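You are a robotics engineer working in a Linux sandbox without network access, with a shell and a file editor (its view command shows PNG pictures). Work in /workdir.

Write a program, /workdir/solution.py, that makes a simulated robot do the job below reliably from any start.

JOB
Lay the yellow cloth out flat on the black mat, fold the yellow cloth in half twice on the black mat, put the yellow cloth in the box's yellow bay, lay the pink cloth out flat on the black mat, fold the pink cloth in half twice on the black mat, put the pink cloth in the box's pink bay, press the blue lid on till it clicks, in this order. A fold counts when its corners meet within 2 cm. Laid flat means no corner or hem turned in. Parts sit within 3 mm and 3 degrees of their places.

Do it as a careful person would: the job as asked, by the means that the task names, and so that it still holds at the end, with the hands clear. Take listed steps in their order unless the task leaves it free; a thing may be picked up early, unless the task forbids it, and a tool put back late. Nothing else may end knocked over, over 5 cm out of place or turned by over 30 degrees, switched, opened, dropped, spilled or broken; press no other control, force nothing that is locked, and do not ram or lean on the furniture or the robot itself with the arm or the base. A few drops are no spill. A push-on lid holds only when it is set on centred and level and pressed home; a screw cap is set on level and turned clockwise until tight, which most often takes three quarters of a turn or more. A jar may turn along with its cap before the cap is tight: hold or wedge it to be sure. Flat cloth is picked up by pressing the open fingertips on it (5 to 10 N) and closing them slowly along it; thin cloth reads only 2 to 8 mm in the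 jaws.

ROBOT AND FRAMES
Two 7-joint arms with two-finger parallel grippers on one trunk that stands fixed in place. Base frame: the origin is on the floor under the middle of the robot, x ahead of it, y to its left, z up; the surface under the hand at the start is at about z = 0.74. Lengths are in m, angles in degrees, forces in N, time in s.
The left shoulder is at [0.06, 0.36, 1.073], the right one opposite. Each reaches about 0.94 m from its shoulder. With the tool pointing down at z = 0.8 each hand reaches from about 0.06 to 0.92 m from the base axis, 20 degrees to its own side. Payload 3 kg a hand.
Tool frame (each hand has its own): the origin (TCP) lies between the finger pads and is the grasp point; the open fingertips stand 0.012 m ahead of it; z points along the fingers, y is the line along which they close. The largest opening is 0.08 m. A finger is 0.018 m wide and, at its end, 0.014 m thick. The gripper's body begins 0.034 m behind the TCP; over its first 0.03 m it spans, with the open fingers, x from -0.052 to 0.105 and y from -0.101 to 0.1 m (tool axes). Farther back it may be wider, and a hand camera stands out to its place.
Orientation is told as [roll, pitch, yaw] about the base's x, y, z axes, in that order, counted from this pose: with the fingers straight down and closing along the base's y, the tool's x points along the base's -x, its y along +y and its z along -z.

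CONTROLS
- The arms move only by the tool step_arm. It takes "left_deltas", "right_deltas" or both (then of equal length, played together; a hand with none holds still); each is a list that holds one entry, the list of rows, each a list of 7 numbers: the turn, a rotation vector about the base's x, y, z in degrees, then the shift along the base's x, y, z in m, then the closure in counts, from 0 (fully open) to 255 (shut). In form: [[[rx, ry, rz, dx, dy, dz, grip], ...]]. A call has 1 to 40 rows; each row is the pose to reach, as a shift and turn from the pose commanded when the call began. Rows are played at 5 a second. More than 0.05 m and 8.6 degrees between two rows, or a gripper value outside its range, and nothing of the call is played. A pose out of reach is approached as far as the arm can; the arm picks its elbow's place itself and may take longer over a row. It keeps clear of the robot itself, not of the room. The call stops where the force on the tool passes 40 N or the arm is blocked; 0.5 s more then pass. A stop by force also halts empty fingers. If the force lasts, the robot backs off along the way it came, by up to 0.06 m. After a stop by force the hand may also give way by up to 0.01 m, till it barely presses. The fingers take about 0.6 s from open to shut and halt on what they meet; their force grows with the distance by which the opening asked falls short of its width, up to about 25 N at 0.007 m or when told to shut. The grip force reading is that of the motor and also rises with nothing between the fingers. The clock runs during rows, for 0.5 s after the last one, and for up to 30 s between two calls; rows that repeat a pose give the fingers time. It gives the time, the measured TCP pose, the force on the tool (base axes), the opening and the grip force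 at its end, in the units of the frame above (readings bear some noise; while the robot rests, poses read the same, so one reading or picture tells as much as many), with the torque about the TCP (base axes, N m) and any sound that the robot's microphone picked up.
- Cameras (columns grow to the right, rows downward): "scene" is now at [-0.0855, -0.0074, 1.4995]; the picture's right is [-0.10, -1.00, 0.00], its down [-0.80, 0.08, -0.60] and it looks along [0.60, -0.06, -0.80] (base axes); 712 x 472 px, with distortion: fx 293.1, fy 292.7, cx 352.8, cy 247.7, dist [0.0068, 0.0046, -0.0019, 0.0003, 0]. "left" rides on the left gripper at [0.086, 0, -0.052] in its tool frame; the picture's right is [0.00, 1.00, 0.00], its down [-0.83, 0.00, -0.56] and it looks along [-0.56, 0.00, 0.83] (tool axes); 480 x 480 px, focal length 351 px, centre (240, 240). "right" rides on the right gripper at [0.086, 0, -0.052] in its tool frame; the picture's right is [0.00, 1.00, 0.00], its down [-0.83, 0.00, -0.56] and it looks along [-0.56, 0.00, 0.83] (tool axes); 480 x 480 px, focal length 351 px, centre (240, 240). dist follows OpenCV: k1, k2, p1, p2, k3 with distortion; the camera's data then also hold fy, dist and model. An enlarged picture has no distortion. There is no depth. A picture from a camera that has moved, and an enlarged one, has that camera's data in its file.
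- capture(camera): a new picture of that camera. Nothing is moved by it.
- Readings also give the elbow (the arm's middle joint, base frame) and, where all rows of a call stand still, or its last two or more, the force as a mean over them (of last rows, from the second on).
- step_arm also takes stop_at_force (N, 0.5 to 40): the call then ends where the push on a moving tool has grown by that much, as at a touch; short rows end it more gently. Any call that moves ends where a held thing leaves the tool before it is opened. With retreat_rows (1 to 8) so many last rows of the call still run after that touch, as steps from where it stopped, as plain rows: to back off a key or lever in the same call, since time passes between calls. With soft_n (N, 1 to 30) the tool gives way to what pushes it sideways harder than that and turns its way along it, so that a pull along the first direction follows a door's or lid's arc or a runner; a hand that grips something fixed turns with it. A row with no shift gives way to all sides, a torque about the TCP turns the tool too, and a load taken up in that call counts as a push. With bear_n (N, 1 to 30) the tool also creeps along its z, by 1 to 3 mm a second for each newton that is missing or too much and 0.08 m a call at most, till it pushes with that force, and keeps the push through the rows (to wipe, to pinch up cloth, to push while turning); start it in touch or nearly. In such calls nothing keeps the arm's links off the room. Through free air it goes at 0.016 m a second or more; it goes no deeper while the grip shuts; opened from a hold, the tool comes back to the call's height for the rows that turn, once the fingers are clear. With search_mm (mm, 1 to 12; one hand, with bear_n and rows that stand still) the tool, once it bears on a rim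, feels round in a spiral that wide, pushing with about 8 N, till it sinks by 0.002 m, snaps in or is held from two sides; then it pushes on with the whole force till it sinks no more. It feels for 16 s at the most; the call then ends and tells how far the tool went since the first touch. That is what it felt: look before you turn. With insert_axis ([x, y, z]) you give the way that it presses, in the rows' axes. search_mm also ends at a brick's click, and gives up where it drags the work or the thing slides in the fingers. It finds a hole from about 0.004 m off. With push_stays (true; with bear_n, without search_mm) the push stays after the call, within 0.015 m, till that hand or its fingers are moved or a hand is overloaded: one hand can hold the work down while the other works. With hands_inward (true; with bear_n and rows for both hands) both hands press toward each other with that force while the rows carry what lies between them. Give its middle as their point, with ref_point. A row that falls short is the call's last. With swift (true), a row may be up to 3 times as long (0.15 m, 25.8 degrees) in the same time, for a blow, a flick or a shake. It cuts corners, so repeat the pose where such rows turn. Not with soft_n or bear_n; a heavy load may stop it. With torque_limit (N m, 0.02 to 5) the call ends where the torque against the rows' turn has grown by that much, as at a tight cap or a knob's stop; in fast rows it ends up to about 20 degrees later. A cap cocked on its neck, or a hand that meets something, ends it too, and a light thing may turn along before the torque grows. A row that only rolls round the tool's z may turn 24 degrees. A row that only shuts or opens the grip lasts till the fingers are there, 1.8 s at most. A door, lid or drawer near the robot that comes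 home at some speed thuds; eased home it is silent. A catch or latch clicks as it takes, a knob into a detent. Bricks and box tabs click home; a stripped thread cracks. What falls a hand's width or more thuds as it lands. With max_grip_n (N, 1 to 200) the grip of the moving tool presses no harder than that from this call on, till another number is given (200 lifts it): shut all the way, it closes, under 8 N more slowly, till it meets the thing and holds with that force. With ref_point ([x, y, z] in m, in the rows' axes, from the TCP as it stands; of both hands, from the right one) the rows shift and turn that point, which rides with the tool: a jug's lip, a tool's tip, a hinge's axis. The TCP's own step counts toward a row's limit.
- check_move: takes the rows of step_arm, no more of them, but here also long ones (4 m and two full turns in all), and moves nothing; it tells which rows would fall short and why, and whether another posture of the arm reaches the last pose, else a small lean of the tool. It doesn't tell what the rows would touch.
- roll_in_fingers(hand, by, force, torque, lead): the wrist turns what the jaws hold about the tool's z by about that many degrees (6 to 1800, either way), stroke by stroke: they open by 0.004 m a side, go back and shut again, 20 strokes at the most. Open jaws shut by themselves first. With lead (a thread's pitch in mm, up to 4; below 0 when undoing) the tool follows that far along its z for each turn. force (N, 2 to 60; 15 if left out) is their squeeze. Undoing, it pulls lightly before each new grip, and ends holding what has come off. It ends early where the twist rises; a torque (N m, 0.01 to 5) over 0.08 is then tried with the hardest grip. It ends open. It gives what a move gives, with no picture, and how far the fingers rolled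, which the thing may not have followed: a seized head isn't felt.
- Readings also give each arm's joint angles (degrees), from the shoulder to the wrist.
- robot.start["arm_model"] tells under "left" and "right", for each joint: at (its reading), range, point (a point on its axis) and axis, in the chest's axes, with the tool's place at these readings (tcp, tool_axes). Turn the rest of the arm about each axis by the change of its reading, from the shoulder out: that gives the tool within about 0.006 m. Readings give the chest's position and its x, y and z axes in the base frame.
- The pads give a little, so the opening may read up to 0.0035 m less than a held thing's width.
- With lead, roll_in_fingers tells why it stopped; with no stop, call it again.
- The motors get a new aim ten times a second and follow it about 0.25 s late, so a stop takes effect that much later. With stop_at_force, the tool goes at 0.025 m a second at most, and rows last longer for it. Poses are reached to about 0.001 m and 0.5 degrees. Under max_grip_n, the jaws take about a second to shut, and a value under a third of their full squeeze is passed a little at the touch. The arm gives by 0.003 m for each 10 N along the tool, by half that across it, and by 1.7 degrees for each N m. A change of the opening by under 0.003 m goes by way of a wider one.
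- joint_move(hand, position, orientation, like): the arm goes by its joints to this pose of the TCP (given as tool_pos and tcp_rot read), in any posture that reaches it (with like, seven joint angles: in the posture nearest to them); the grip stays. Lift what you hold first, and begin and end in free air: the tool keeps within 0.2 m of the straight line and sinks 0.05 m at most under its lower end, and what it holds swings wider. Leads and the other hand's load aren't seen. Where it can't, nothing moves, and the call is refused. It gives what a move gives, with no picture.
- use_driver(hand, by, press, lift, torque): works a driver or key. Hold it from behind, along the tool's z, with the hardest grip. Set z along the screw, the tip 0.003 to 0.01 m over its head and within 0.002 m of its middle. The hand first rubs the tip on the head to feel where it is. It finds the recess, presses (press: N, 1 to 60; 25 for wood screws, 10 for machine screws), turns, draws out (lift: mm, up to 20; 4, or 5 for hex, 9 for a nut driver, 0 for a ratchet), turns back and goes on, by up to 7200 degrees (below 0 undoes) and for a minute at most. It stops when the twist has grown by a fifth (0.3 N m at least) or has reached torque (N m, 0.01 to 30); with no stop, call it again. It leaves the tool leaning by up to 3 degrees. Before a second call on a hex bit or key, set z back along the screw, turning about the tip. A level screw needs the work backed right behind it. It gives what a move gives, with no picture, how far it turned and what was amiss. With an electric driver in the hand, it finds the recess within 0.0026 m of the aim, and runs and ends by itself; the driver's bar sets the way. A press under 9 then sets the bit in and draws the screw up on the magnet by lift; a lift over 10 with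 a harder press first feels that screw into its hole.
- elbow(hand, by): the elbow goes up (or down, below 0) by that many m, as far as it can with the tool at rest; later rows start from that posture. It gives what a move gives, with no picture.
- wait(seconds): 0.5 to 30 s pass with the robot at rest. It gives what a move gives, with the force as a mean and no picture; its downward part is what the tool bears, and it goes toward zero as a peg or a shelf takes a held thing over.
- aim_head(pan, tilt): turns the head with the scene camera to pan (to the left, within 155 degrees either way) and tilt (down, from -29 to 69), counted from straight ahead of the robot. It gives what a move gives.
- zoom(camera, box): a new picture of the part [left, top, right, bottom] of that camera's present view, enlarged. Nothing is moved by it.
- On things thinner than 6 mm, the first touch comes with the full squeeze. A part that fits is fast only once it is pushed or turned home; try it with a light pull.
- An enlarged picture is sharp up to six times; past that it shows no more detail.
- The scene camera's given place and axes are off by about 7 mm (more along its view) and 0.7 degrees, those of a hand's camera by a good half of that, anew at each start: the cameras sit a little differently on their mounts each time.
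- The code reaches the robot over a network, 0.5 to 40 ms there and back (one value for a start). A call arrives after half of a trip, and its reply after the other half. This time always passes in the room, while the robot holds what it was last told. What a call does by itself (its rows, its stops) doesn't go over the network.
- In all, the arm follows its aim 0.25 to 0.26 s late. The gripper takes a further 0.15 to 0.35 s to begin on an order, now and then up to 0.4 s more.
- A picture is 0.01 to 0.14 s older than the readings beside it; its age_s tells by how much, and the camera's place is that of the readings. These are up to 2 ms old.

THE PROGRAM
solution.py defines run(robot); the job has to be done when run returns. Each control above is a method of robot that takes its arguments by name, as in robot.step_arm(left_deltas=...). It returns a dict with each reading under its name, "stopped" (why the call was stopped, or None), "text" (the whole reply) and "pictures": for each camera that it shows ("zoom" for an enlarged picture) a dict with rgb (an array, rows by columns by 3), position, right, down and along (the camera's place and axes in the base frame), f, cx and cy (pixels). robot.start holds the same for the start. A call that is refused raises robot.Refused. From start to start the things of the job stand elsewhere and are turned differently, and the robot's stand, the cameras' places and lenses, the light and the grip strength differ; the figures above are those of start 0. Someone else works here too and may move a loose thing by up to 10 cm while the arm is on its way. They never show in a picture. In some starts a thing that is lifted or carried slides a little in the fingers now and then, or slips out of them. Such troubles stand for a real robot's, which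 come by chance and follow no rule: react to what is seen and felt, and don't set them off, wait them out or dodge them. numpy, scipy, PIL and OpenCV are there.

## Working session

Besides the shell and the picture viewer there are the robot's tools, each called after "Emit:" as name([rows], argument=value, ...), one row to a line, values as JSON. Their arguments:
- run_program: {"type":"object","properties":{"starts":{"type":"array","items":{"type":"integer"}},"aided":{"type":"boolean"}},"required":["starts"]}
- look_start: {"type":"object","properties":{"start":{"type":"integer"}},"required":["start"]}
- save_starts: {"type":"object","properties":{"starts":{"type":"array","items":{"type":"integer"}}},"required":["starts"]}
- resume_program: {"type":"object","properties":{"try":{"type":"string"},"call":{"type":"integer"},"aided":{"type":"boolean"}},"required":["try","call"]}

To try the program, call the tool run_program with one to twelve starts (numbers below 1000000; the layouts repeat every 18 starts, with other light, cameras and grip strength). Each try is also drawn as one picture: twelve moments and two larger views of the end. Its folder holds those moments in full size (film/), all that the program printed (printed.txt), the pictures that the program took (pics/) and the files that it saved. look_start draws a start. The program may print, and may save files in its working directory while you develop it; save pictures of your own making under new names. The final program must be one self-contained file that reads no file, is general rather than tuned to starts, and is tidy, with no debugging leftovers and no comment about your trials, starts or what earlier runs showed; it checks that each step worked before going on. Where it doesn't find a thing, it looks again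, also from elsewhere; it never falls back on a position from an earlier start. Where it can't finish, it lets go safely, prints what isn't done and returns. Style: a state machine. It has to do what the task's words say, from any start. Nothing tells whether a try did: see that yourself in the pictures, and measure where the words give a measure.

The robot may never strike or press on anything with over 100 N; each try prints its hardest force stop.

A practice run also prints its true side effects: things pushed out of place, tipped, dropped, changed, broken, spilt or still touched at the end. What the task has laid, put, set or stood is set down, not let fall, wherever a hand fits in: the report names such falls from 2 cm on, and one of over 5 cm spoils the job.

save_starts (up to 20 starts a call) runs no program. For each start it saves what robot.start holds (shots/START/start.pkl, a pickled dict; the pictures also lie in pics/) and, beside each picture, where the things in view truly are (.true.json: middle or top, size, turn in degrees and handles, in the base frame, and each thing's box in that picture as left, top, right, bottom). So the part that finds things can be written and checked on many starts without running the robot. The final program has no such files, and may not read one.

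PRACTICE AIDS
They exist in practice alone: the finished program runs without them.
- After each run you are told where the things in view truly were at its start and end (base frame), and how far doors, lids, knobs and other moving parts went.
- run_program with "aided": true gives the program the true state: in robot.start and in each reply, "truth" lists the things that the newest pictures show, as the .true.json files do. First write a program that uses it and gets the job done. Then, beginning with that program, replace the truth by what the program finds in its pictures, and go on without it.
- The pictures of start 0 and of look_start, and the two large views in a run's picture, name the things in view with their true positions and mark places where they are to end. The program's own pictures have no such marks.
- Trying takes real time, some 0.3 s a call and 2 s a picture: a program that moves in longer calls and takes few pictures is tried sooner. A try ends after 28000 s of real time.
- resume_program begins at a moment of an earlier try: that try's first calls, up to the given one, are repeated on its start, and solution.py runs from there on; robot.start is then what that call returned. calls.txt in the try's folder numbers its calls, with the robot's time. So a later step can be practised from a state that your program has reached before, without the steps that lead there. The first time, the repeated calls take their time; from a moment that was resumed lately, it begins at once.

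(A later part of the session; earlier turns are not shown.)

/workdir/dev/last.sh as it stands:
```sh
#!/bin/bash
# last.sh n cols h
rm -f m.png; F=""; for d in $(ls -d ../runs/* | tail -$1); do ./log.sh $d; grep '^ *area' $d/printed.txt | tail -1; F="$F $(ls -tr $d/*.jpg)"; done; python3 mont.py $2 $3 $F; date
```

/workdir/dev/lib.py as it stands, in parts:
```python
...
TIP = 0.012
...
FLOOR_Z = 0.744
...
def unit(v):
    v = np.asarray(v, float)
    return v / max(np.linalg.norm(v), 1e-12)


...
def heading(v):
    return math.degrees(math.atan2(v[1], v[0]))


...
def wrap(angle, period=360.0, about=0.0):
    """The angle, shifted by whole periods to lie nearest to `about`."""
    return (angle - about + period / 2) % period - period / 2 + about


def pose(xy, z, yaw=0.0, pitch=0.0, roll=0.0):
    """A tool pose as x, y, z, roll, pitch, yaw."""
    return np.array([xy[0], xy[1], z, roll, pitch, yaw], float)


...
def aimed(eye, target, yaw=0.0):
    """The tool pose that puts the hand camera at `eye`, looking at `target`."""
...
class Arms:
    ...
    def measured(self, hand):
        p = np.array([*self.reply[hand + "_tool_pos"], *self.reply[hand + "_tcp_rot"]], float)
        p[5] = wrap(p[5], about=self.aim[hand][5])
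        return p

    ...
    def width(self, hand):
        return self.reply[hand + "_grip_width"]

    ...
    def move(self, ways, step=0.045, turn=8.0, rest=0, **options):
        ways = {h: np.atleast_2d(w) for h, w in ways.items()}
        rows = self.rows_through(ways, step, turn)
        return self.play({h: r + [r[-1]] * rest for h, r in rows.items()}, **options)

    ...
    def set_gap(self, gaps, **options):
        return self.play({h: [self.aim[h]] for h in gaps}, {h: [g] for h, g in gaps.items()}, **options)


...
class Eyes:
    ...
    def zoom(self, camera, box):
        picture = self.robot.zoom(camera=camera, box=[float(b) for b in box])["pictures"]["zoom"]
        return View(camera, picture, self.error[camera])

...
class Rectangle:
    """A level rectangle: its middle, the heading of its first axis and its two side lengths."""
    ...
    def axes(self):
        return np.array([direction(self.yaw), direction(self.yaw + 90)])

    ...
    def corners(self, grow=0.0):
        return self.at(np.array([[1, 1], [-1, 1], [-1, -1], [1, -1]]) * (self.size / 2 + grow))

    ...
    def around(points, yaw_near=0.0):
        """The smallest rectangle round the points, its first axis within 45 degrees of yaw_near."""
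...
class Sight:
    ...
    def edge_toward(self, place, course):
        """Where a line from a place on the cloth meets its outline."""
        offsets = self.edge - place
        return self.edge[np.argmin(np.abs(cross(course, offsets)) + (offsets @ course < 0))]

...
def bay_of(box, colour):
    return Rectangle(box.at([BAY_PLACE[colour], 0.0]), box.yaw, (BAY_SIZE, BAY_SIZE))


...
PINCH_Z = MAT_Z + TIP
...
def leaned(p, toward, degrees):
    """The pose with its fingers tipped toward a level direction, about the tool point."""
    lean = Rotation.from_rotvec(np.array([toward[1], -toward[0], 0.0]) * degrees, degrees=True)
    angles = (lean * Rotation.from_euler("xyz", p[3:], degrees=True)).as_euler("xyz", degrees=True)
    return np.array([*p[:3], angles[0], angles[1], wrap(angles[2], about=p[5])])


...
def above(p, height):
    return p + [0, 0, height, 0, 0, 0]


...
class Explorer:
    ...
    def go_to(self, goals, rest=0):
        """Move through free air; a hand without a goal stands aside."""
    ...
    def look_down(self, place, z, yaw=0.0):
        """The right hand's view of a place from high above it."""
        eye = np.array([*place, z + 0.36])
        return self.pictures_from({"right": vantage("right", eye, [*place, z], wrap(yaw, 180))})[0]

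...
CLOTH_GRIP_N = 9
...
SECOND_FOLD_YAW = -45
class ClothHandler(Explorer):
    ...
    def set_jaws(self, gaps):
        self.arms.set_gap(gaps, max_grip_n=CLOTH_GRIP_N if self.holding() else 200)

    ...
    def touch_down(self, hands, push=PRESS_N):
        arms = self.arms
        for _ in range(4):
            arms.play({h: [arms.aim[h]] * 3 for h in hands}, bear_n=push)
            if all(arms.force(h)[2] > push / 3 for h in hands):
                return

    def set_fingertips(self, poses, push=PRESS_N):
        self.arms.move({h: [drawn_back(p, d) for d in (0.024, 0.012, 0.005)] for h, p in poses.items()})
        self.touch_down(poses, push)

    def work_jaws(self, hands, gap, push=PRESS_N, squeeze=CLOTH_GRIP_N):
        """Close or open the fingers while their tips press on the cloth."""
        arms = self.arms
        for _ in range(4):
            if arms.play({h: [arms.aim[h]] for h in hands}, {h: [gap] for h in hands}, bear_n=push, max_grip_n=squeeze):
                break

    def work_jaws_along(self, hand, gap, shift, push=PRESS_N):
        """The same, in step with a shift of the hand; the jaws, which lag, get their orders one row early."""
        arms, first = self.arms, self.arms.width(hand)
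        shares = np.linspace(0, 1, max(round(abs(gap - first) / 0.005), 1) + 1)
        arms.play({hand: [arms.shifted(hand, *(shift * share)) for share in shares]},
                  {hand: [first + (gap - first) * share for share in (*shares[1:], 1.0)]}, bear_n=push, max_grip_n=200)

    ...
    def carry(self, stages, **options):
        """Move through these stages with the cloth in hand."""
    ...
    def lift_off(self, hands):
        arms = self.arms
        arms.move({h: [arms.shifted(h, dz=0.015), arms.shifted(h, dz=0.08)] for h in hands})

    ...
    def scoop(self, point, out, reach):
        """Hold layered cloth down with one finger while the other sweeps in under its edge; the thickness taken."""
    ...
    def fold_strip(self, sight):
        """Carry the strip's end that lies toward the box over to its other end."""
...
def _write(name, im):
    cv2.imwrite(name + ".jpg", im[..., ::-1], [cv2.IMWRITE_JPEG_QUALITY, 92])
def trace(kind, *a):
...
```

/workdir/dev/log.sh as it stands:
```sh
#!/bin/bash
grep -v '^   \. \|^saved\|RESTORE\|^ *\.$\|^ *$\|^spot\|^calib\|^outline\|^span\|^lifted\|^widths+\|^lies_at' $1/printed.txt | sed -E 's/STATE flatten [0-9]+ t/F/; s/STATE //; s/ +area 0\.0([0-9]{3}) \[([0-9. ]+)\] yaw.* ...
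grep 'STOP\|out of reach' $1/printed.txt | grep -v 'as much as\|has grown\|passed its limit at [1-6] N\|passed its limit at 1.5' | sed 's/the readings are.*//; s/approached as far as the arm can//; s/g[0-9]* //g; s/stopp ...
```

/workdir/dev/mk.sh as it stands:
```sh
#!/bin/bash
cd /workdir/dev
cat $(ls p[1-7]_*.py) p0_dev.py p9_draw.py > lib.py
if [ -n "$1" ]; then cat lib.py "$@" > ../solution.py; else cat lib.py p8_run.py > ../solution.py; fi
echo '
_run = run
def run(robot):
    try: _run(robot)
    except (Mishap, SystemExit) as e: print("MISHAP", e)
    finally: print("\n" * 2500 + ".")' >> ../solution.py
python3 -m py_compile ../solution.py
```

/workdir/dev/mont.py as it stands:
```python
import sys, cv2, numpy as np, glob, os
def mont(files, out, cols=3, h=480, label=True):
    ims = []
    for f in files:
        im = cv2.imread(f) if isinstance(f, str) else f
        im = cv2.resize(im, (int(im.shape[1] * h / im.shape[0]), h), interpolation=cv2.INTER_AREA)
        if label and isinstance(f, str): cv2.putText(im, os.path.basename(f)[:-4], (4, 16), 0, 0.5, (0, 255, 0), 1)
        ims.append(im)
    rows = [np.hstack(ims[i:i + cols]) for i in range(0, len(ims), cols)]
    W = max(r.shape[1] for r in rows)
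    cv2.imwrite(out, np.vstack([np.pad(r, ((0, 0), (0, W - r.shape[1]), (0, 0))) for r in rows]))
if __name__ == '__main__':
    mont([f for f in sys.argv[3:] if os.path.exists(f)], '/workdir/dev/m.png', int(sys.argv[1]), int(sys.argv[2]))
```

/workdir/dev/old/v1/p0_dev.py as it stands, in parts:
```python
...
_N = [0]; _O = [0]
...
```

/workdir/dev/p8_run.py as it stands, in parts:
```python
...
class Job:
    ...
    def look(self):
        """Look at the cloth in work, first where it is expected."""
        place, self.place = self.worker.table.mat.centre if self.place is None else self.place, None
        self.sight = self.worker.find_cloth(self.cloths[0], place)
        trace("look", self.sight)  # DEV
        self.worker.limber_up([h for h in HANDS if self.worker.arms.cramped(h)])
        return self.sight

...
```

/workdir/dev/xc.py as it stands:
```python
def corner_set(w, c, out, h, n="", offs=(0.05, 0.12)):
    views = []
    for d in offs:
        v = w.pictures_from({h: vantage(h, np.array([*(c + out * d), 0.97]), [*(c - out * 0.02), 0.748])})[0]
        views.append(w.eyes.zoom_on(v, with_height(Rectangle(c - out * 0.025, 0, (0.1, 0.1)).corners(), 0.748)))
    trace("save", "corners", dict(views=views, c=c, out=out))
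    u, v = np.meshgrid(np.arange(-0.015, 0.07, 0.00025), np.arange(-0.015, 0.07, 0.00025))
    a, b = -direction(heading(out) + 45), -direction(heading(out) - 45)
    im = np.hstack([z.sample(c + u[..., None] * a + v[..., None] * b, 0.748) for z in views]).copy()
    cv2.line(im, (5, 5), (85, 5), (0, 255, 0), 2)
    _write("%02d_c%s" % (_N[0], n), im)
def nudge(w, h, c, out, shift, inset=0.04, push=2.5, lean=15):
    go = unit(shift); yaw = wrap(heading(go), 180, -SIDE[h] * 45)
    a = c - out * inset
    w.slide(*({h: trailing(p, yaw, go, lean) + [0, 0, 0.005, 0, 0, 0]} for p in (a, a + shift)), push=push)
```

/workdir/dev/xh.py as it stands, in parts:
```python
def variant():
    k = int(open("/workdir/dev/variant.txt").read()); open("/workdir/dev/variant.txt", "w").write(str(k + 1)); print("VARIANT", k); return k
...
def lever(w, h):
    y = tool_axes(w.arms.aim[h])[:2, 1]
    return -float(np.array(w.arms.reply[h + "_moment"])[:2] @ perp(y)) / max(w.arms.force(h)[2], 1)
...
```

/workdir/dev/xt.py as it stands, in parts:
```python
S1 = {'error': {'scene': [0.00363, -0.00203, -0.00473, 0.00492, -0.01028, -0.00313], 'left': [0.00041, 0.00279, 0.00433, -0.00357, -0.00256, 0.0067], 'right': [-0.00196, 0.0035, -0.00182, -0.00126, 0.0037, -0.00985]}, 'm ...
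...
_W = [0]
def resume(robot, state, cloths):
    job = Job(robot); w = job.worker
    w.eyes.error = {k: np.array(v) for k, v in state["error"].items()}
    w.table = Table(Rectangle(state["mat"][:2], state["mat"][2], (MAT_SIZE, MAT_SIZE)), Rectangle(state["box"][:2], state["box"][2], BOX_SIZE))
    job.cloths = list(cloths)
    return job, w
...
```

View /workdir/dev/m.png

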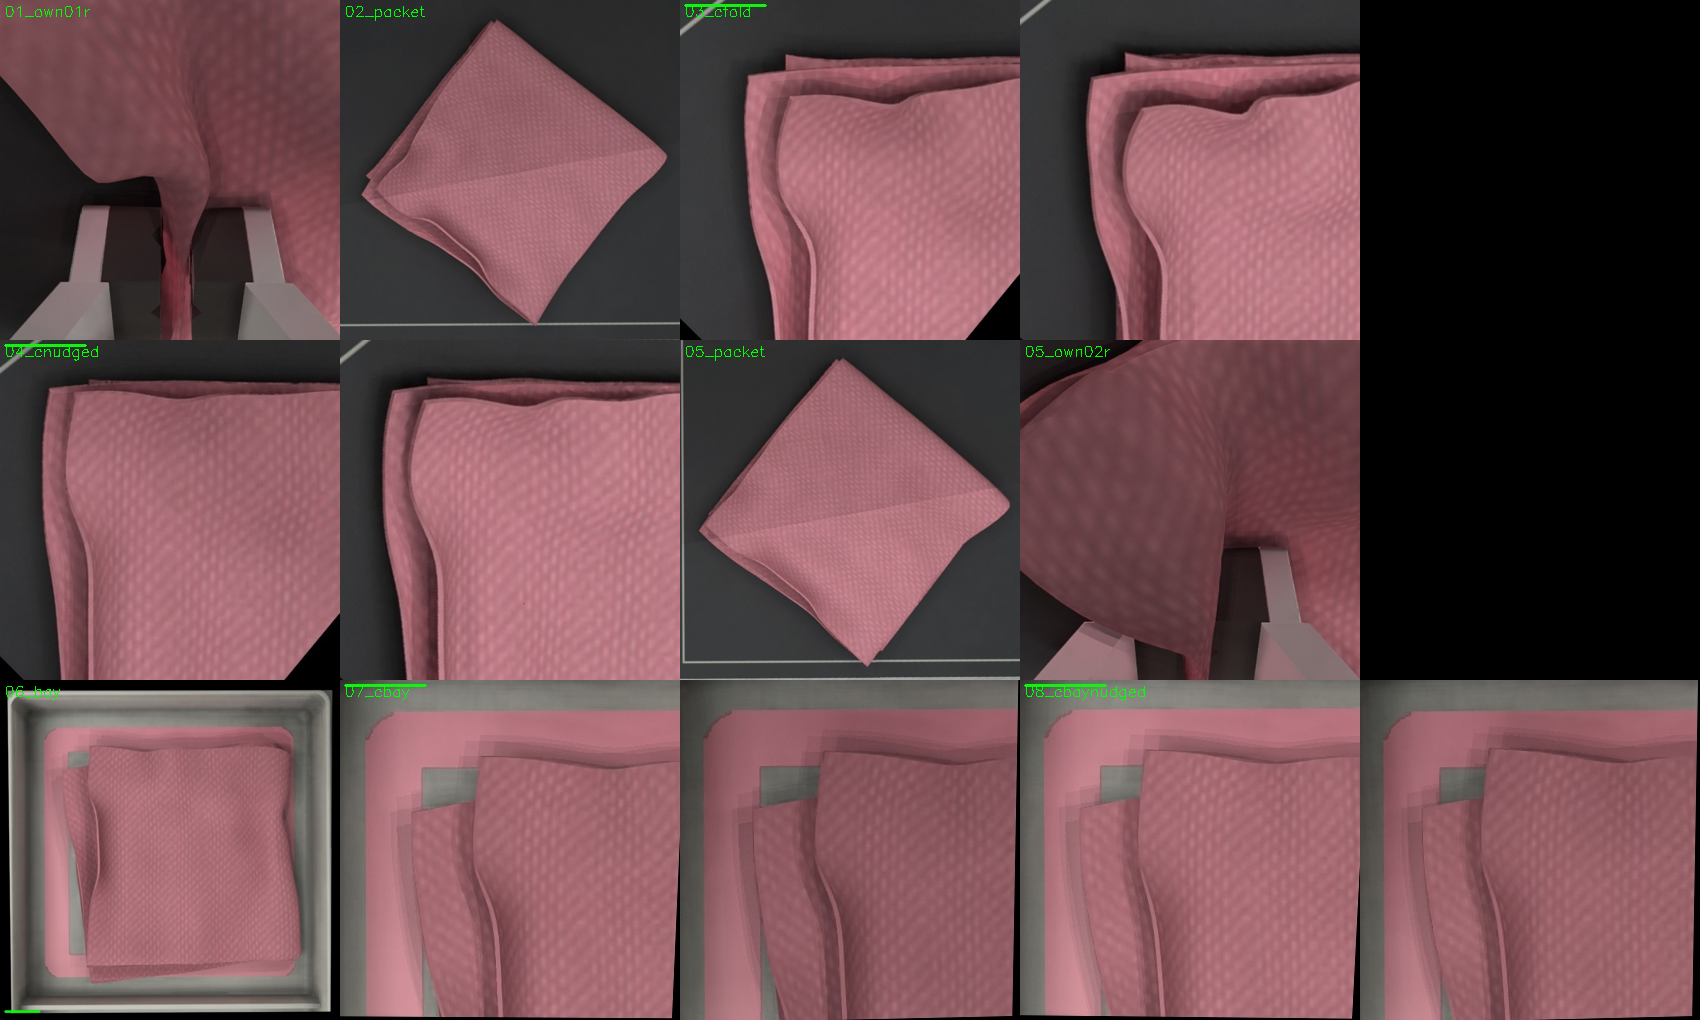

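```bash
cd /workdir/dev; grep -n "" ../runs/121_start1/calls.txt | sed -n 1,4p;  awk '{printf "%s:%s:%s ", $1,$2,substr($4,1,1)}' ../runs/121_start1/calls.txt | tail -c 1400; echo; grep -v '^ *$' ../runs/121_start1/printed.txt | sed -E 's/e\[[^]]*\]//g' | cut -c1-200 | sed -n 22,36p
```

```text
1:1 2.1 s step_arm
2:2 2.1 s capture
3:3 2.3 s zoom
4:4 5.2 s step_arm
259.0:s 227:260.1:s 228:261.2:s 229:262.7:s 230:264.0:s 231:267.0:s 232:267.0:c 233:267.0:c 234:267.2:z 235:267.2:z 236:267.3:z 237:267.4:z 238:267.5:z 239:267.6:z 240:267.6:z 241:267.6:z 242:273.4:s 243:275.4:s 244:277.5:s 245:278.6:s 246:282.7:s 247:282.7:z 248:282.8:z 249:284.3:s 250:287.2:s 251:290.0:s 252:291.1:s 253:292.2:s 254:295.2:s 255:295.2:c 256:295.2:c 257:295.4:z 258:295.4:z 259:295.5:z 260:295.5:z 261:295.6:z 262:295.7:z 263:295.7:z 264:295.8:z 265:299.0:s 266:300.3:s 267:301.6:s 268:302.7:s 269:305.5:s 270:307.2:s 271:307.2:z 272:310.3:s 273:311.4:s 274:313.9:s 275:315.8:s 276:315.8:c 277:315.8:c 278:315.9:z 279:316.0:z 280:316.0:z 281:316.1:z 282:316.2:z 283:320.2:s 284:320.2:c 285:320.2:z 286:321.5:s 287:321.5:c 288:321.5:z 289:323.7:s 290:325.8:s 291:326.9:s 292:328.0:s 293:329.1:s 294:330.2:s 295:331.1:s 296:332.2:s 297:334.6:s 298:334.6:c 299:334.6:z 300:336.0:s 301:336.0:c 302:336.0:z 303:338.3:s 304:338.3:c 305:338.3:c 306:338.4:z 307:338.4:z 308:338.5:z 309:338.5:z 310:338.6:z 311:341.7:s 312:343.1:s 313:344.4:s 314:345.5:s 315:352.4:s 316:354.3:s 317:354.3:z 318:361.5:s 319:362.6:s 320:365.5:s 321:366.6:s 322:368.3:s 323:368.3:c 324:368.3:z 325:369.7:s 326:369.7:c 327:369.7:z 328:370.8:s 329:370.9:c 330:370.9:z 331:372.3:s 332:374.1:s 333:375.3:s 334:376.4:s 335:377.1:s 336:378.2:s 337:380.3:s 338:380.3:c 339:380.3:z 340:381.5:s 341:381.5:c 342:381.5:z 
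   . t=326.9 r45 L [0.474, 0.171, 0.769] [0, -15, -83] F[1, -1, 0] w0.0000 g32  R [0.446, -0.479, 1.076] [0, 0, 0] F[0, 0, -1] w0.0800 g0   
   . t=328.0 r47 L [0.474, 0.17, 0.767] [0, -15, -83] F[0, 0, 0] w0.0000 g32  R [0.446, -0.479, 1.076] [0, 0, 0] F[1, 0, -1] w0.0800 g0  {'bear_n': 2.5} 
   . t=329.1 r48 L [0.473, 0.17, 0.764] [0, -15, -83] F[-1, 0, 0] w0.0000 g32  R [0.446, -0.479, 1.076] [0, 0, 0] F[1, 0, 1] w0.0800 g0  {'bear_n': 2.5} 
   . t=330.2 r50 L [0.473, 0.169, 0.762] [0, -15, -83] F[0, 0, 1] w0.0000 g32  R [0.446, -0.479, 1.076] [0, 0, 0] F[0, 0, 0] w0.0800 g0  {'bear_n': 2.5} 
   . t=331.1 r53 L [0.473, 0.182, 0.761] [0, -15, -83] F[0, -2, 2] w0.0000 g32  R [0.446, -0.479, 1.076] [0, 0, 0] F[1, 1, 1] w0.0800 g0  {'bear_n': 2.5} 
   . t=332.2 r55 L [0.472, 0.182, 0.84] [0, -15, -83] F[1, -1, -1] w0.0000 g32  R [0.446, -0.479, 1.076] [0, 0, 0] F[0, 1, -1] w0.0800 g0   
   . t=334.6 r56 L [0.509, 0.242, 0.882] [-21, 34, 0] F[1, -1, -1] w0.0800 g0  R [0.446, -0.479, 1.076] [0, 0, 0] F[0, 1, 0] w0.0800 g0  {'swift': True} 
   . t=336.0 r58 L [0.499, 0.296, 0.886] [-40, 37, 0] F[0, 0, 1] w0.0800 g0  R [0.446, -0.479, 1.076] [0, 0, 0] F[0, 0, 0] w0.0800 g0  {'swift': True} 
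saved 04_corners real 59
   . t=338.3 r60 L [0.566, 0.19, 1.034] [-25, 33, 0] F[0, 0, 0] w0.0800 g0  R [0.564, -0.046, 1.033] [25, 33, 0] F[0, 0, 0] w0.0800 g0  {'swift': True} 
saved 05_sight real 64
   area 0.0161 [0.1319 0.1276] yaw -40 fill 0.958 at [0.479 0.126]
   . t=341.7 r67 L [0.566, 0.19, 1.034] [-25, 33, 0] F[0, 1, 0] w0.0800 g0  R [0.564, -0.046, 1.033] [25, 33, 0] F[0, 0, 0] w0.0492 g0  {'max_grip_n': 200} 
   . t=343.1 r67 L [0.449, 0.48, 1.078] [0, 0, 0] F[0, 0, 0] w0.0800 g0  R [0.51, 0.1, 0.822] [3, 0, 51] F[-1, 1, 0] w0.0492 g0  {'swift': True} 
   . t=344.4 r69 L [0.45, 0.479, 1.079] [0, 0, 0] F[0, -1, -1] w0.0800 g0  R [0.513, 0.098, 0.757] [3, 0, 51] F[0, 0, 1] w0.0492 g0   
```

```bash
cd /workdir/dev; cat > e55.py <<'E'
def stow2(w, sight, colour, reach, hang, path, look=True):
    arms = w.arms; box = w.table.box
    packet = Rectangle.around(sight.edge, SECOND_FOLD_YAW); out = packet.axes[0]
    bay = bay_of(box, colour); course = -box.axes[1]
    w.scoop(sight.edge_toward(packet.centre, out), out, reach)
    held = arms.aim["right"]; yaw = held[5] + wrap(heading(course) - heading(out))
    def at(along, z): return {"right": pose(bay.centre + course * along, FLOOR_Z + TIP + z, yaw)}
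    def pic():
        if look: _W[0] += 1; _write("%02d_w%02d" % (_N[0], _W[0]), w.eyes.zoom("left", [100, 100, 380, 380]).rgb[::-1, ::-1])
    w.carry([{"right": pose(held[:2] - out * 0.01, PINCH_Z + 0.05, held[5])}, {"right": pose(held[:2] - out * 0.03, PINCH_Z + hang, held[5])}], step=0.025)
    w.carry([at(-0.13, hang)], step=0.03, rest=3)
    if look:
        eye = np.array([*(bay.centre + [-0.27, 0.2]), 0.90]); tgt = [*(bay.centre + [0, 0.06]), 0.79]
        arms.move({"left": [pose((0.35, 0.3), 1.05), aimed(eye, tgt, -40)]}, rest=2)
    pic()
    for k in range(0, len(path), 2):
        w.carry([at(*p) for p in path[k:k + 2]], step=0.025); pic()
    w.touch_down(["right"], 4)
    w.work_jaws_along("right", reach, -course * (reach - 0.005) / 2, 4); pic()
    w.lift_off(["right"])
PATH = [(-0.09, 0.10), (-0.06, 0.085), (-0.015, 0.06), (0.022, 0.045), (0.04, 0.028), (0.043, 0.012)]
def run(robot):
    job, w = resume(robot, S1, ["pink"]); k = variant(); arms = w.arms
    for _ in range(3):
        try: w.fold_strip(job.look()); break
        except Mishap as e: print(e)
    s = job.look(); trace("shape", "packet", s)
    r = Rectangle.around(s.edge, SECOND_FOLD_YAW); c = r.corners()[1]; out = unit(c - r.centre)
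    nudge(w, "left", c, out, out * 0.012)
    corner_set(w, c, out, "left", "nudged", (0.05,))
    s = job.look(); trace("shape", "packet", s)
    stow2(w, s, "pink", 0.042, 0.11, PATH); bay = bay_of(w.table.box, "pink")
    view = w.look_down(bay.centre, FLOOR_Z, bay.yaw); trace("inbay", w, view, bay)
E
./mk.sh p8_run.py xt.py xh.py xc.py e55.py; sed -i 's/"\\n" \* 2500/"\\n" * 2500/' mk.sh
```

```text
(no output)
```

Emit:
resume_program(try="056_start1", call=254)

```text
start 1: the program ran to its end; ended at 411 s after 114 calls; force stops 0; side effects: none; picture: runs/122_start1/film.png
truly, at the start (base frame, m): yellow cloth middle [0.449, 0.402, 0.761]; black mat top [0.545, 0.07, 0.742], turned -90.0 degrees; box's yellow bay top [0.467, -0.205, 0.744], turned -90.0 degrees; pink cloth middle [0.72, 0.404, 0.755]; box's pink bay top [0.642, -0.205, 0.744], turned -90.0 degrees; blue lid middle [0.555, -0.412, 0.757], turned -93.0 degrees; grey wipe box middle [0.555, -0.205, 0.76], turned -90.0 degrees; folded work t-shirt middle [0.575, 0.728, 0.769], turned -89.0 degrees; folded work t-shirt middle [0.571, 0.718, 0.749], turned -91.0 degrees
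truly, at the end (base frame, m): yellow cloth middle [0.449, 0.402, 0.761]; black mat top [0.545, 0.07, 0.742], turned -90.0 degrees; box's yellow bay top [0.467, -0.205, 0.744], turned -90.0 degrees; pink cloth middle [0.644, -0.204, 0.752]; box's pink bay top [0.642, -0.205, 0.744], turned -90.0 degrees; blue lid middle [0.555, -0.412, 0.757], turned -93.0 degrees; grey wipe box middle [0.555, -0.205, 0.76], turned -90.0 degrees; folded work t-shirt middle [0.575, 0.728, 0.769], turned -89.0 degrees; folded work t-shirt middle [0.571, 0.718, 0.749], turned -91.0 degrees



























































































































































































































































































































































































































































































































































































































































































































































































































































































































































































































































































































































































































































































































































































































































































































































































































































































































































































































































































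






































































































































































































































































































































































































































































































































































































































































































.
```

```bash
cd /workdir/dev; ./last.sh 1 4 340
```

```text
VARIANT 1;a319;scooped 3;the strip's lower layer was not taken along;a309;scooped 3;the strip's lower layer was not taken along;a314;scooped 93;a160;a163;scooped 51;

   area 0.0163 [0.1308 0.129 ] yaw -40 fill 0.967 at [0.507 0.102]
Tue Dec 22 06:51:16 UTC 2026
```

View /workdir/dev/m.png

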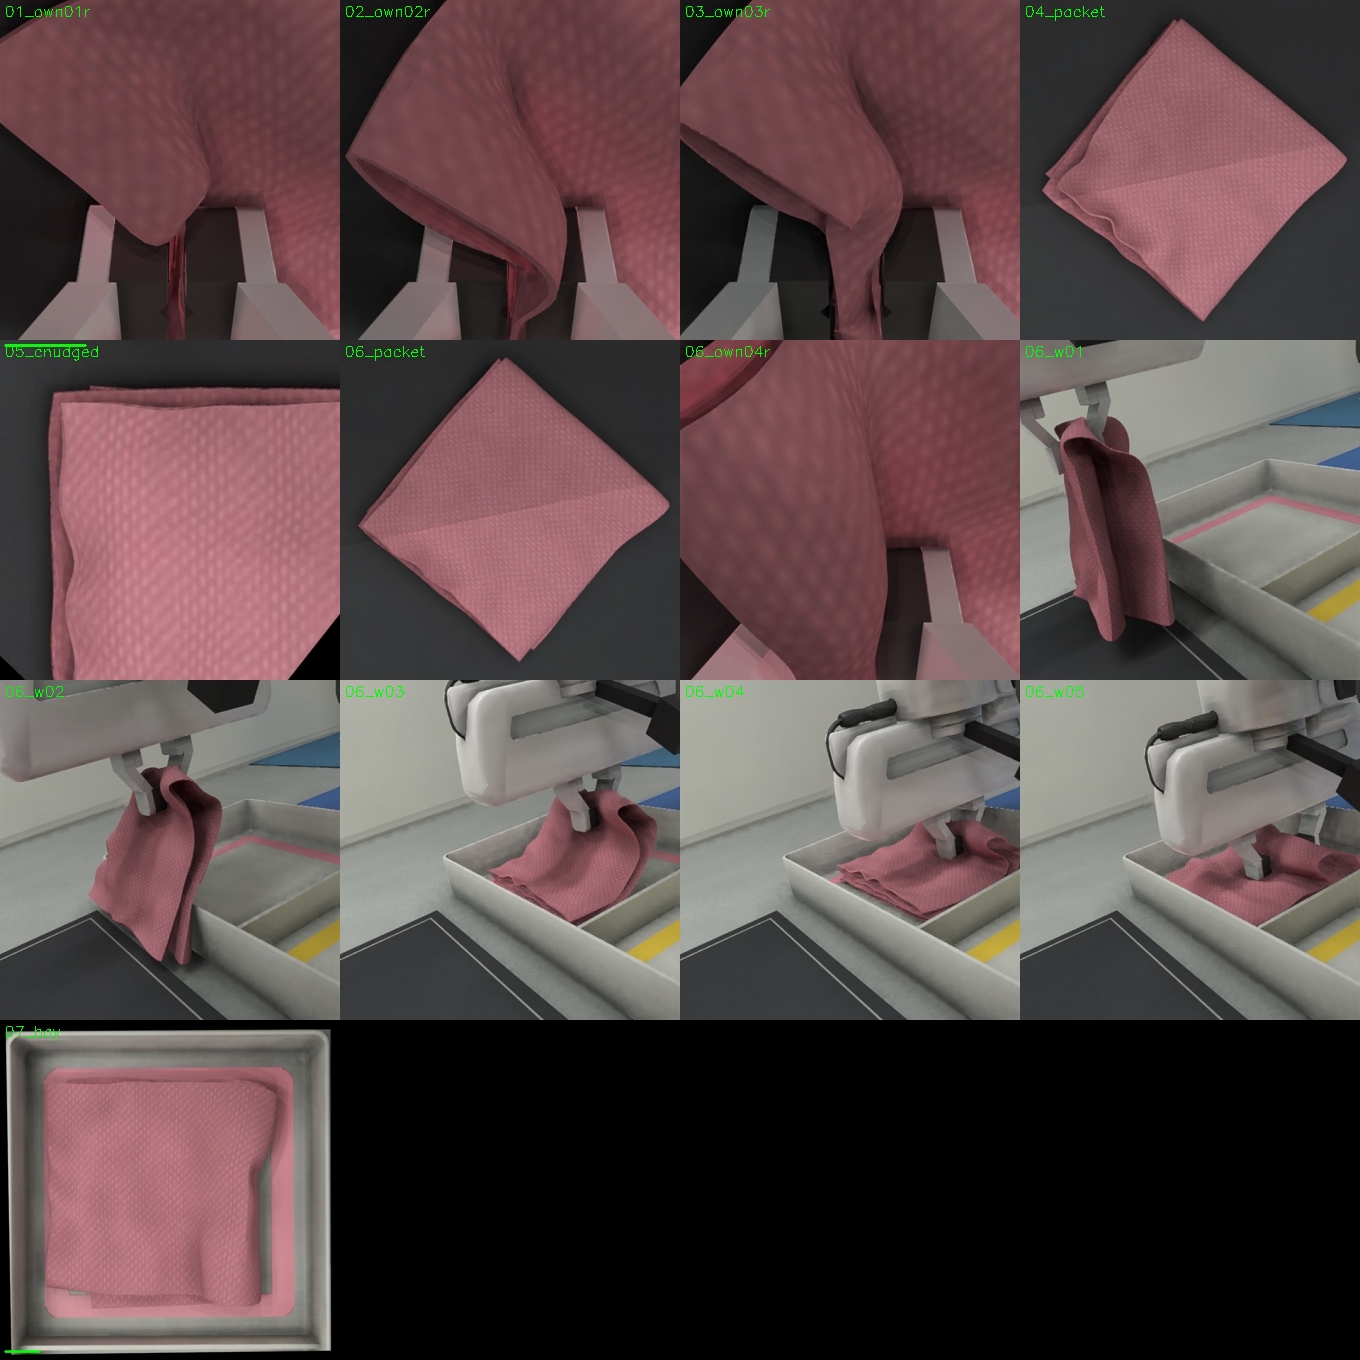

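```bash
cd /workdir/dev; for d in ../runs/0[89]* ../runs/10*; do echo -n "$(basename $d): "; grep -h '^T \|scooped\|^{\|^(' $d/printed.txt | sed -E 's/lever.*scooped/s/; s/scooped/s/' | tr '\n' ';' | cut -c1-220; echo; done; d=$(grep -l '^T 0.036' ../runs/*/printed.txt | head -1 | xargs dirname); rm -f m.png; python3 mont.py 6 200 $(ls -tr $d/*.jpg)
```

```text
080_start22: 
081_start19: s 0.0032;

081_start25: 
082_start1: s 0.003;

083_start1: {'reach': 0.025};s 0.0001;

084_start1: {'reach': 0.03, 'side': 0.008};s 0.0024;

085_start1: {'reach': 0.044};s 0.0053;

086_start1: {'reach': 0.036, 'off': 0.004, 'top': 0.035};s 0.0023;

087_start1: {'reach': 0.036, 'off': -0.003, 'side': -0.008, 'top': 0.075};s 0.0029;

088_start1: T 0.036 0.007 3.5;s 0.0038;T 0.03 0.007 3.5;s 0.0048;T 0.036 0.004 2;s 0.0101;T 0.036 0.01 5;s 0.0044;T 0.03 0.005 2;

089_start1: {'reach': 0.033, 'mode': 'sweep'};s 0.0084;

090_start1: {'reach': 0.029, 'mode': 'sweep', 'side': 0.005};s 0.007;

091_start1: {'reach': 0.033, 'mode': 'old', 'side': -0.005};s 0.0086;

092_start1: {'reach': 0.026, 'mode': 'old'};s 0.0068;

093_start1: s 0.0091;s 0.0059;

094_start1: (0.004, (0.032, 3.5, 0.007));s 0.0066;s 0.0039;

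095_start1: (0.004, (0.04, 3.5, 0.007));s 0.0064;s 0.0063;

096_start1: (0.008, (0.028, 3.5, 0.007));s 0.0059;s 0.0102;

097_start1: (0.002, (0.044, 3.5, 0.007));s 0.0059;s 0.0139;

098_start1: (0.0, (0.041, 3.5, 0.007));s 0.0084;s 0.005;

099_start1: (0.004, (0.042, 3.5, 0.007));s 0.0062;s 0.0124;

100_start1: (0.001, (0.036, 4.5, 0.007), 1);s 0.0062;s 0.0035;

101_start1: (0.001, (0.042, 3.5, 0.007), 0);s 0.0061;s 0.0106;

102_start1: (0.001, (0.032, 4.5, 0.007), 1);s 0.0062;s 0.0022;

103_start1: (0.0, (0.04, 3.5, 0.007), 1);s 0.0076;s 0.003;

104_start1: (0.002, (0.036, 3.5, 0.007), 1);s 0.0052;s 0.0031;

105_start1: (0.001, (0.036, 3.5, 0.007), 0.036, 1.0);s 0.0034;

106_start1: (0.001, (0.042, 3.5, 0.007), 0.04, 1.0);s 0.0062;s 0.0066;

107_start1: (0.001, (0.036, 3.5, 0.007), 0.036, 1.0);s 0.0058;s 0.0113;

108_start1: (0.001, (0.042, 3.5, 0.007), 0.04, 1.0);s 0.006;s 0.008;

109_start0: 
109_start4: 
```

View /workdir/dev/m.png

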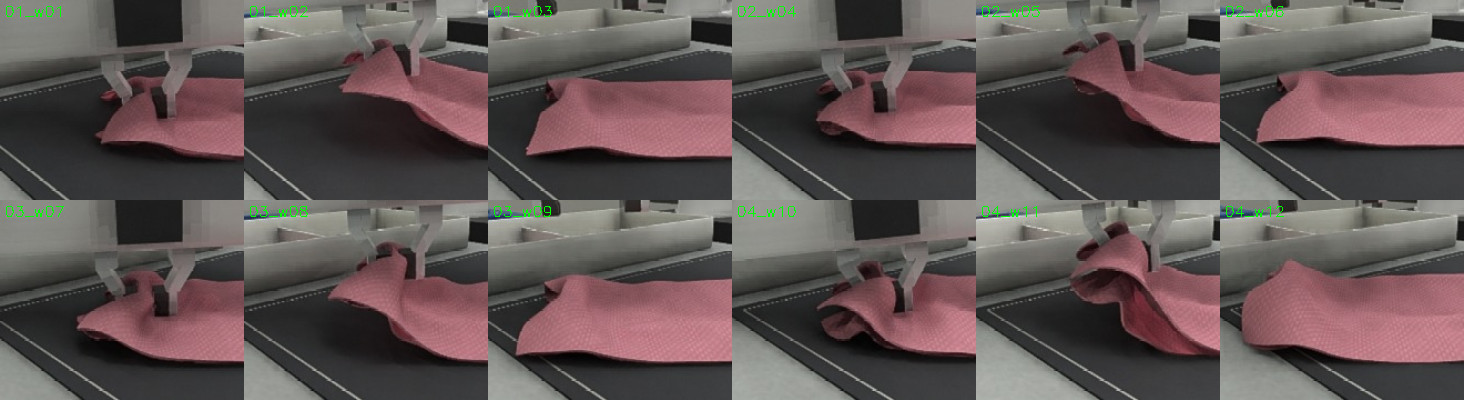

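```bash
cd /workdir/dev; rm -f m.png; F=""; for r in 081_start19 082 084 085 086 087 089 090 091 092; do f=$(ls -tr ../runs/$r*/*packet*.jpg 2>/dev/null | head -1); [ -z "$f" ] && f=$(ls -tr ../runs/$r*/*.jpg | tail -1); cp $f /tmp/$r.jpg; F="$F /tmp/$r.jpg"; done; python3 mont.py 5 300 $F
```

```text
(no output)
```

View /workdir/dev/m.png

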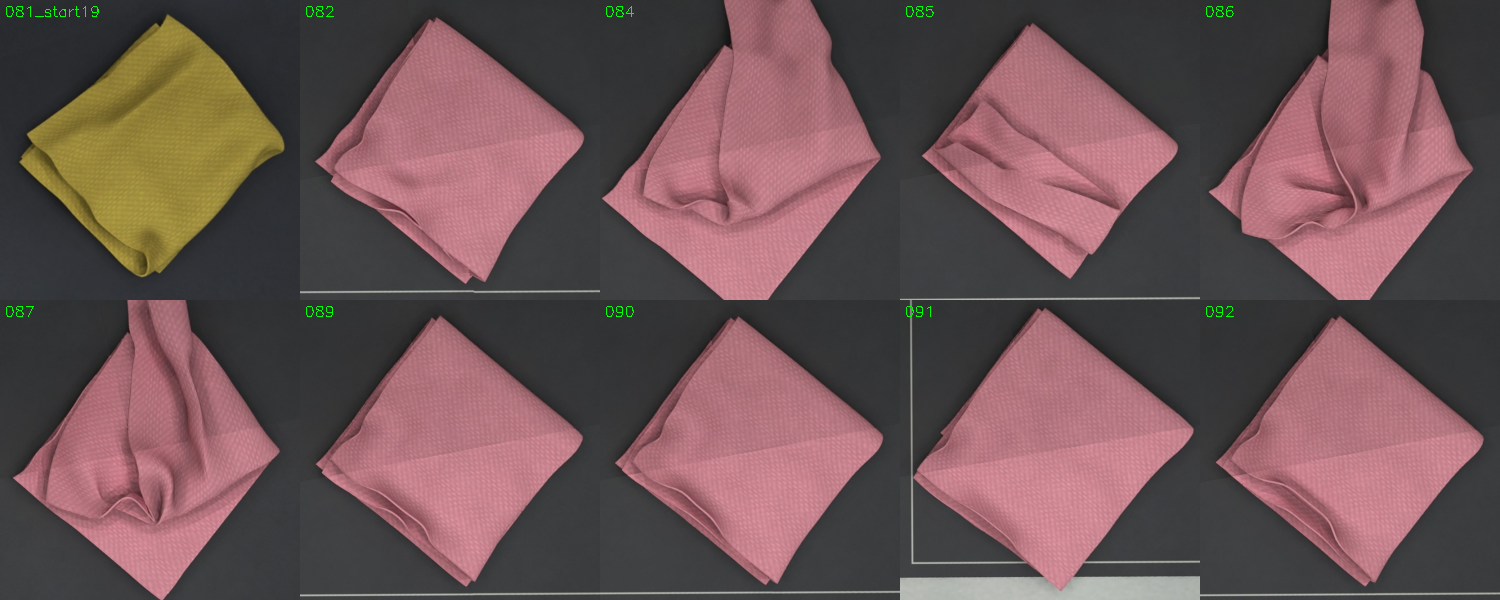

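```bash
cd /workdir/dev; cat > xs.py <<'E'
def scoop3(w, point, out, reach, lean, push=6):
    arms, gap = w.arms, reach + 0.007
    p = leaned(pose(point + out * (gap / 2 - reach), PINCH_Z + 0.003, wrap(heading(out) + 90, 180)), -out, lean)
    w.set_jaws({"right": gap}); w.go_to({"right": above(p, 0.07)}); w.set_fingertips({"right": p}, push)
    print("@ lever %.0f" % (1000 * lever(w, "right")), arms.measured("right")[2:].round(4))
    w.work_jaws_along("right", 0.012, -out * (gap - 0.008) / 2, push)
    w.work_jaws(["right"], 0.0, push, 2 * CLOTH_GRIP_N)
    print("scooped", arms.width("right")); trace("own", w, "right")
def stow3(w, sight, colour, reach, lean, hang=0.115, look=True, side=0.0):
    arms = w.arms; box = w.table.box
    packet = Rectangle.around(sight.edge, SECOND_FOLD_YAW); out = -packet.axes[1]
    bay = bay_of(box, colour); course = -box.axes[1]
    scoop3(w, sight.edge_toward(packet.centre + side * packet.axes[0], out), out, reach, lean)
    held = arms.aim["right"]; yaw = held[5] + wrap(heading(course) - heading(out)); end = 0.068 - reach
    def at(along, z): return {"right": pose(bay.centre + course * along, FLOOR_Z + TIP + z, yaw)}
    def pic():
        if look: _W[0] += 1; _write("%02d_w%02d" % (_N[0], _W[0]), w.eyes.zoom("left", [100, 100, 380, 380]).rgb[::-1, ::-1])
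    w.carry([{"right": pose(held[:2] - out * 0.01, PINCH_Z + 0.05, held[5])}, {"right": pose(held[:2] - out * 0.03, PINCH_Z + hang, held[5])}], step=0.025)
    w.carry([at(-0.13, hang)], step=0.03, rest=3); print("hang", arms.width("right"))
    if look:
        eye = np.array([*(bay.centre + [-0.27, 0.2]), 0.90]); tgt = [*(bay.centre + [0, 0.06]), 0.79]
        arms.move({"left": [pose((0.35, 0.3), 1.05), aimed(eye, tgt, -40)]}, rest=2)
    pic()
    w.carry([at(*p) for p in ((-0.09, 0.105), (-0.06, 0.09), (-0.015, 0.065), (end - 0.012, 0.045))], step=0.025); pic()
    w.carry([at(*p) for p in ((end, 0.028), (end + 0.002, 0.012))], step=0.025); pic()
    arms.set_gap({"right": 0.02}); pic()
    arms.move({"right": [at(end + 0.018, 0.02)["right"], at(end + 0.022, 0.04)["right"], at(end + 0.04, 0.05)["right"], at(end + 0.04, 0.1)["right"]]}, step=0.015); pic()
def packet_ready(job, w):
    for _ in range(4):
        try: w.fold_strip(job.look()); break
        except Mishap as e: print(e)
    s = job.look(); trace("shape", "packet", s)
    r = Rectangle.around(s.edge, SECOND_FOLD_YAW); c = r.corners()[1]; out = unit(c - r.centre)
    nudge(w, "left", c, out, out * 0.012)
    corner_set(w, c, out, "left", "nudged", (0.05,))
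    s = job.look(); trace("shape", "packet", s)
    return s
E
cat > e56.py <<'E'
def run(robot):
    job, w = resume(robot, S1, ["pink"]); k = variant(); arms = w.arms
    s = packet_ready(job, w)
    stow3(w, s, "pink", *((0.034, 4.5), (0.028, 5), (0.042, 4))[k]); bay = bay_of(w.table.box, "pink")
    view = w.look_down(bay.centre, FLOOR_Z, bay.yaw); trace("inbay", w, view, bay)
E
echo 0 > variant.txt; ./mk.sh p8_run.py xt.py xh.py xc.py xs.py e56.py
```

```text
(no output)
```

Emit:
resume_program(try="056_start1", call=254)

```text
start 1: the program ran to its end; ended at 407 s after 113 calls; force stops 0; side effects: none; picture: runs/123_start1/film.png
truly, at the start (base frame, m): yellow cloth middle [0.449, 0.402, 0.761]; black mat top [0.545, 0.07, 0.742], turned -90.0 degrees; box's yellow bay top [0.467, -0.205, 0.744], turned -90.0 degrees; pink cloth middle [0.72, 0.404, 0.755]; box's pink bay top [0.642, -0.205, 0.744], turned -90.0 degrees; blue lid middle [0.555, -0.412, 0.757], turned -93.0 degrees; grey wipe box middle [0.555, -0.205, 0.76], turned -90.0 degrees; folded work t-shirt middle [0.575, 0.728, 0.769], turned -89.0 degrees; folded work t-shirt middle [0.571, 0.718, 0.749], turned -91.0 degrees
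truly, at the end (base frame, m): yellow cloth middle [0.449, 0.402, 0.761]; black mat top [0.545, 0.07, 0.742], turned -90.0 degrees; box's yellow bay top [0.467, -0.205, 0.744], turned -90.0 degrees; pink cloth middle [0.647, -0.203, 0.751]; box's pink bay top [0.642, -0.205, 0.744], turned -90.0 degrees; blue lid middle [0.555, -0.412, 0.757], turned -93.0 degrees; grey wipe box middle [0.555, -0.205, 0.76], turned -90.0 degrees; folded work t-shirt middle [0.575, 0.728, 0.769], turned -89.0 degrees; folded work t-shirt middle [0.571, 0.718, 0.749], turned -91.0 degrees



























































































































































































































































































































































































































































































































































































































































































































































































































































































































































































































































































































































































































































































































































































































































































































































































































































































































































































































































































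






































































































































































































































































































































































































































































































































































































































































































.
```

```bash
cd /workdir/dev; ./last.sh 1 5 300
```

```text
VARIANT 0;a319;scooped 35;the strip's lower layer was not taken along;a306;scooped 4;the strip's lower layer was not taken along;a308;scooped 103;a164;a168;@ lever -32 [ 0.7569 4.4 0.2 -40.3 ];scooped 88;hang 34;

   . t=306.4 r17 L [0.448, 0.478, 1.082] [0, 0, 0] F[0, 0, 0] w0.0795 e[-0.02, 0.44, 1.38] R [0.62, 0.009, 0.756] [3, 0, 50] F[0, 0, 3] w0.0115 e[0.29, -0.19, 1.22] {'bear_n': 6, 'max_grip_n': 200} STOP: row 6 (right hand): the he
   area 0.0168 [0.1421 0.1278] yaw -40 fill 0.925 at [0.501 0.102]
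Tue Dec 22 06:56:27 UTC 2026
```

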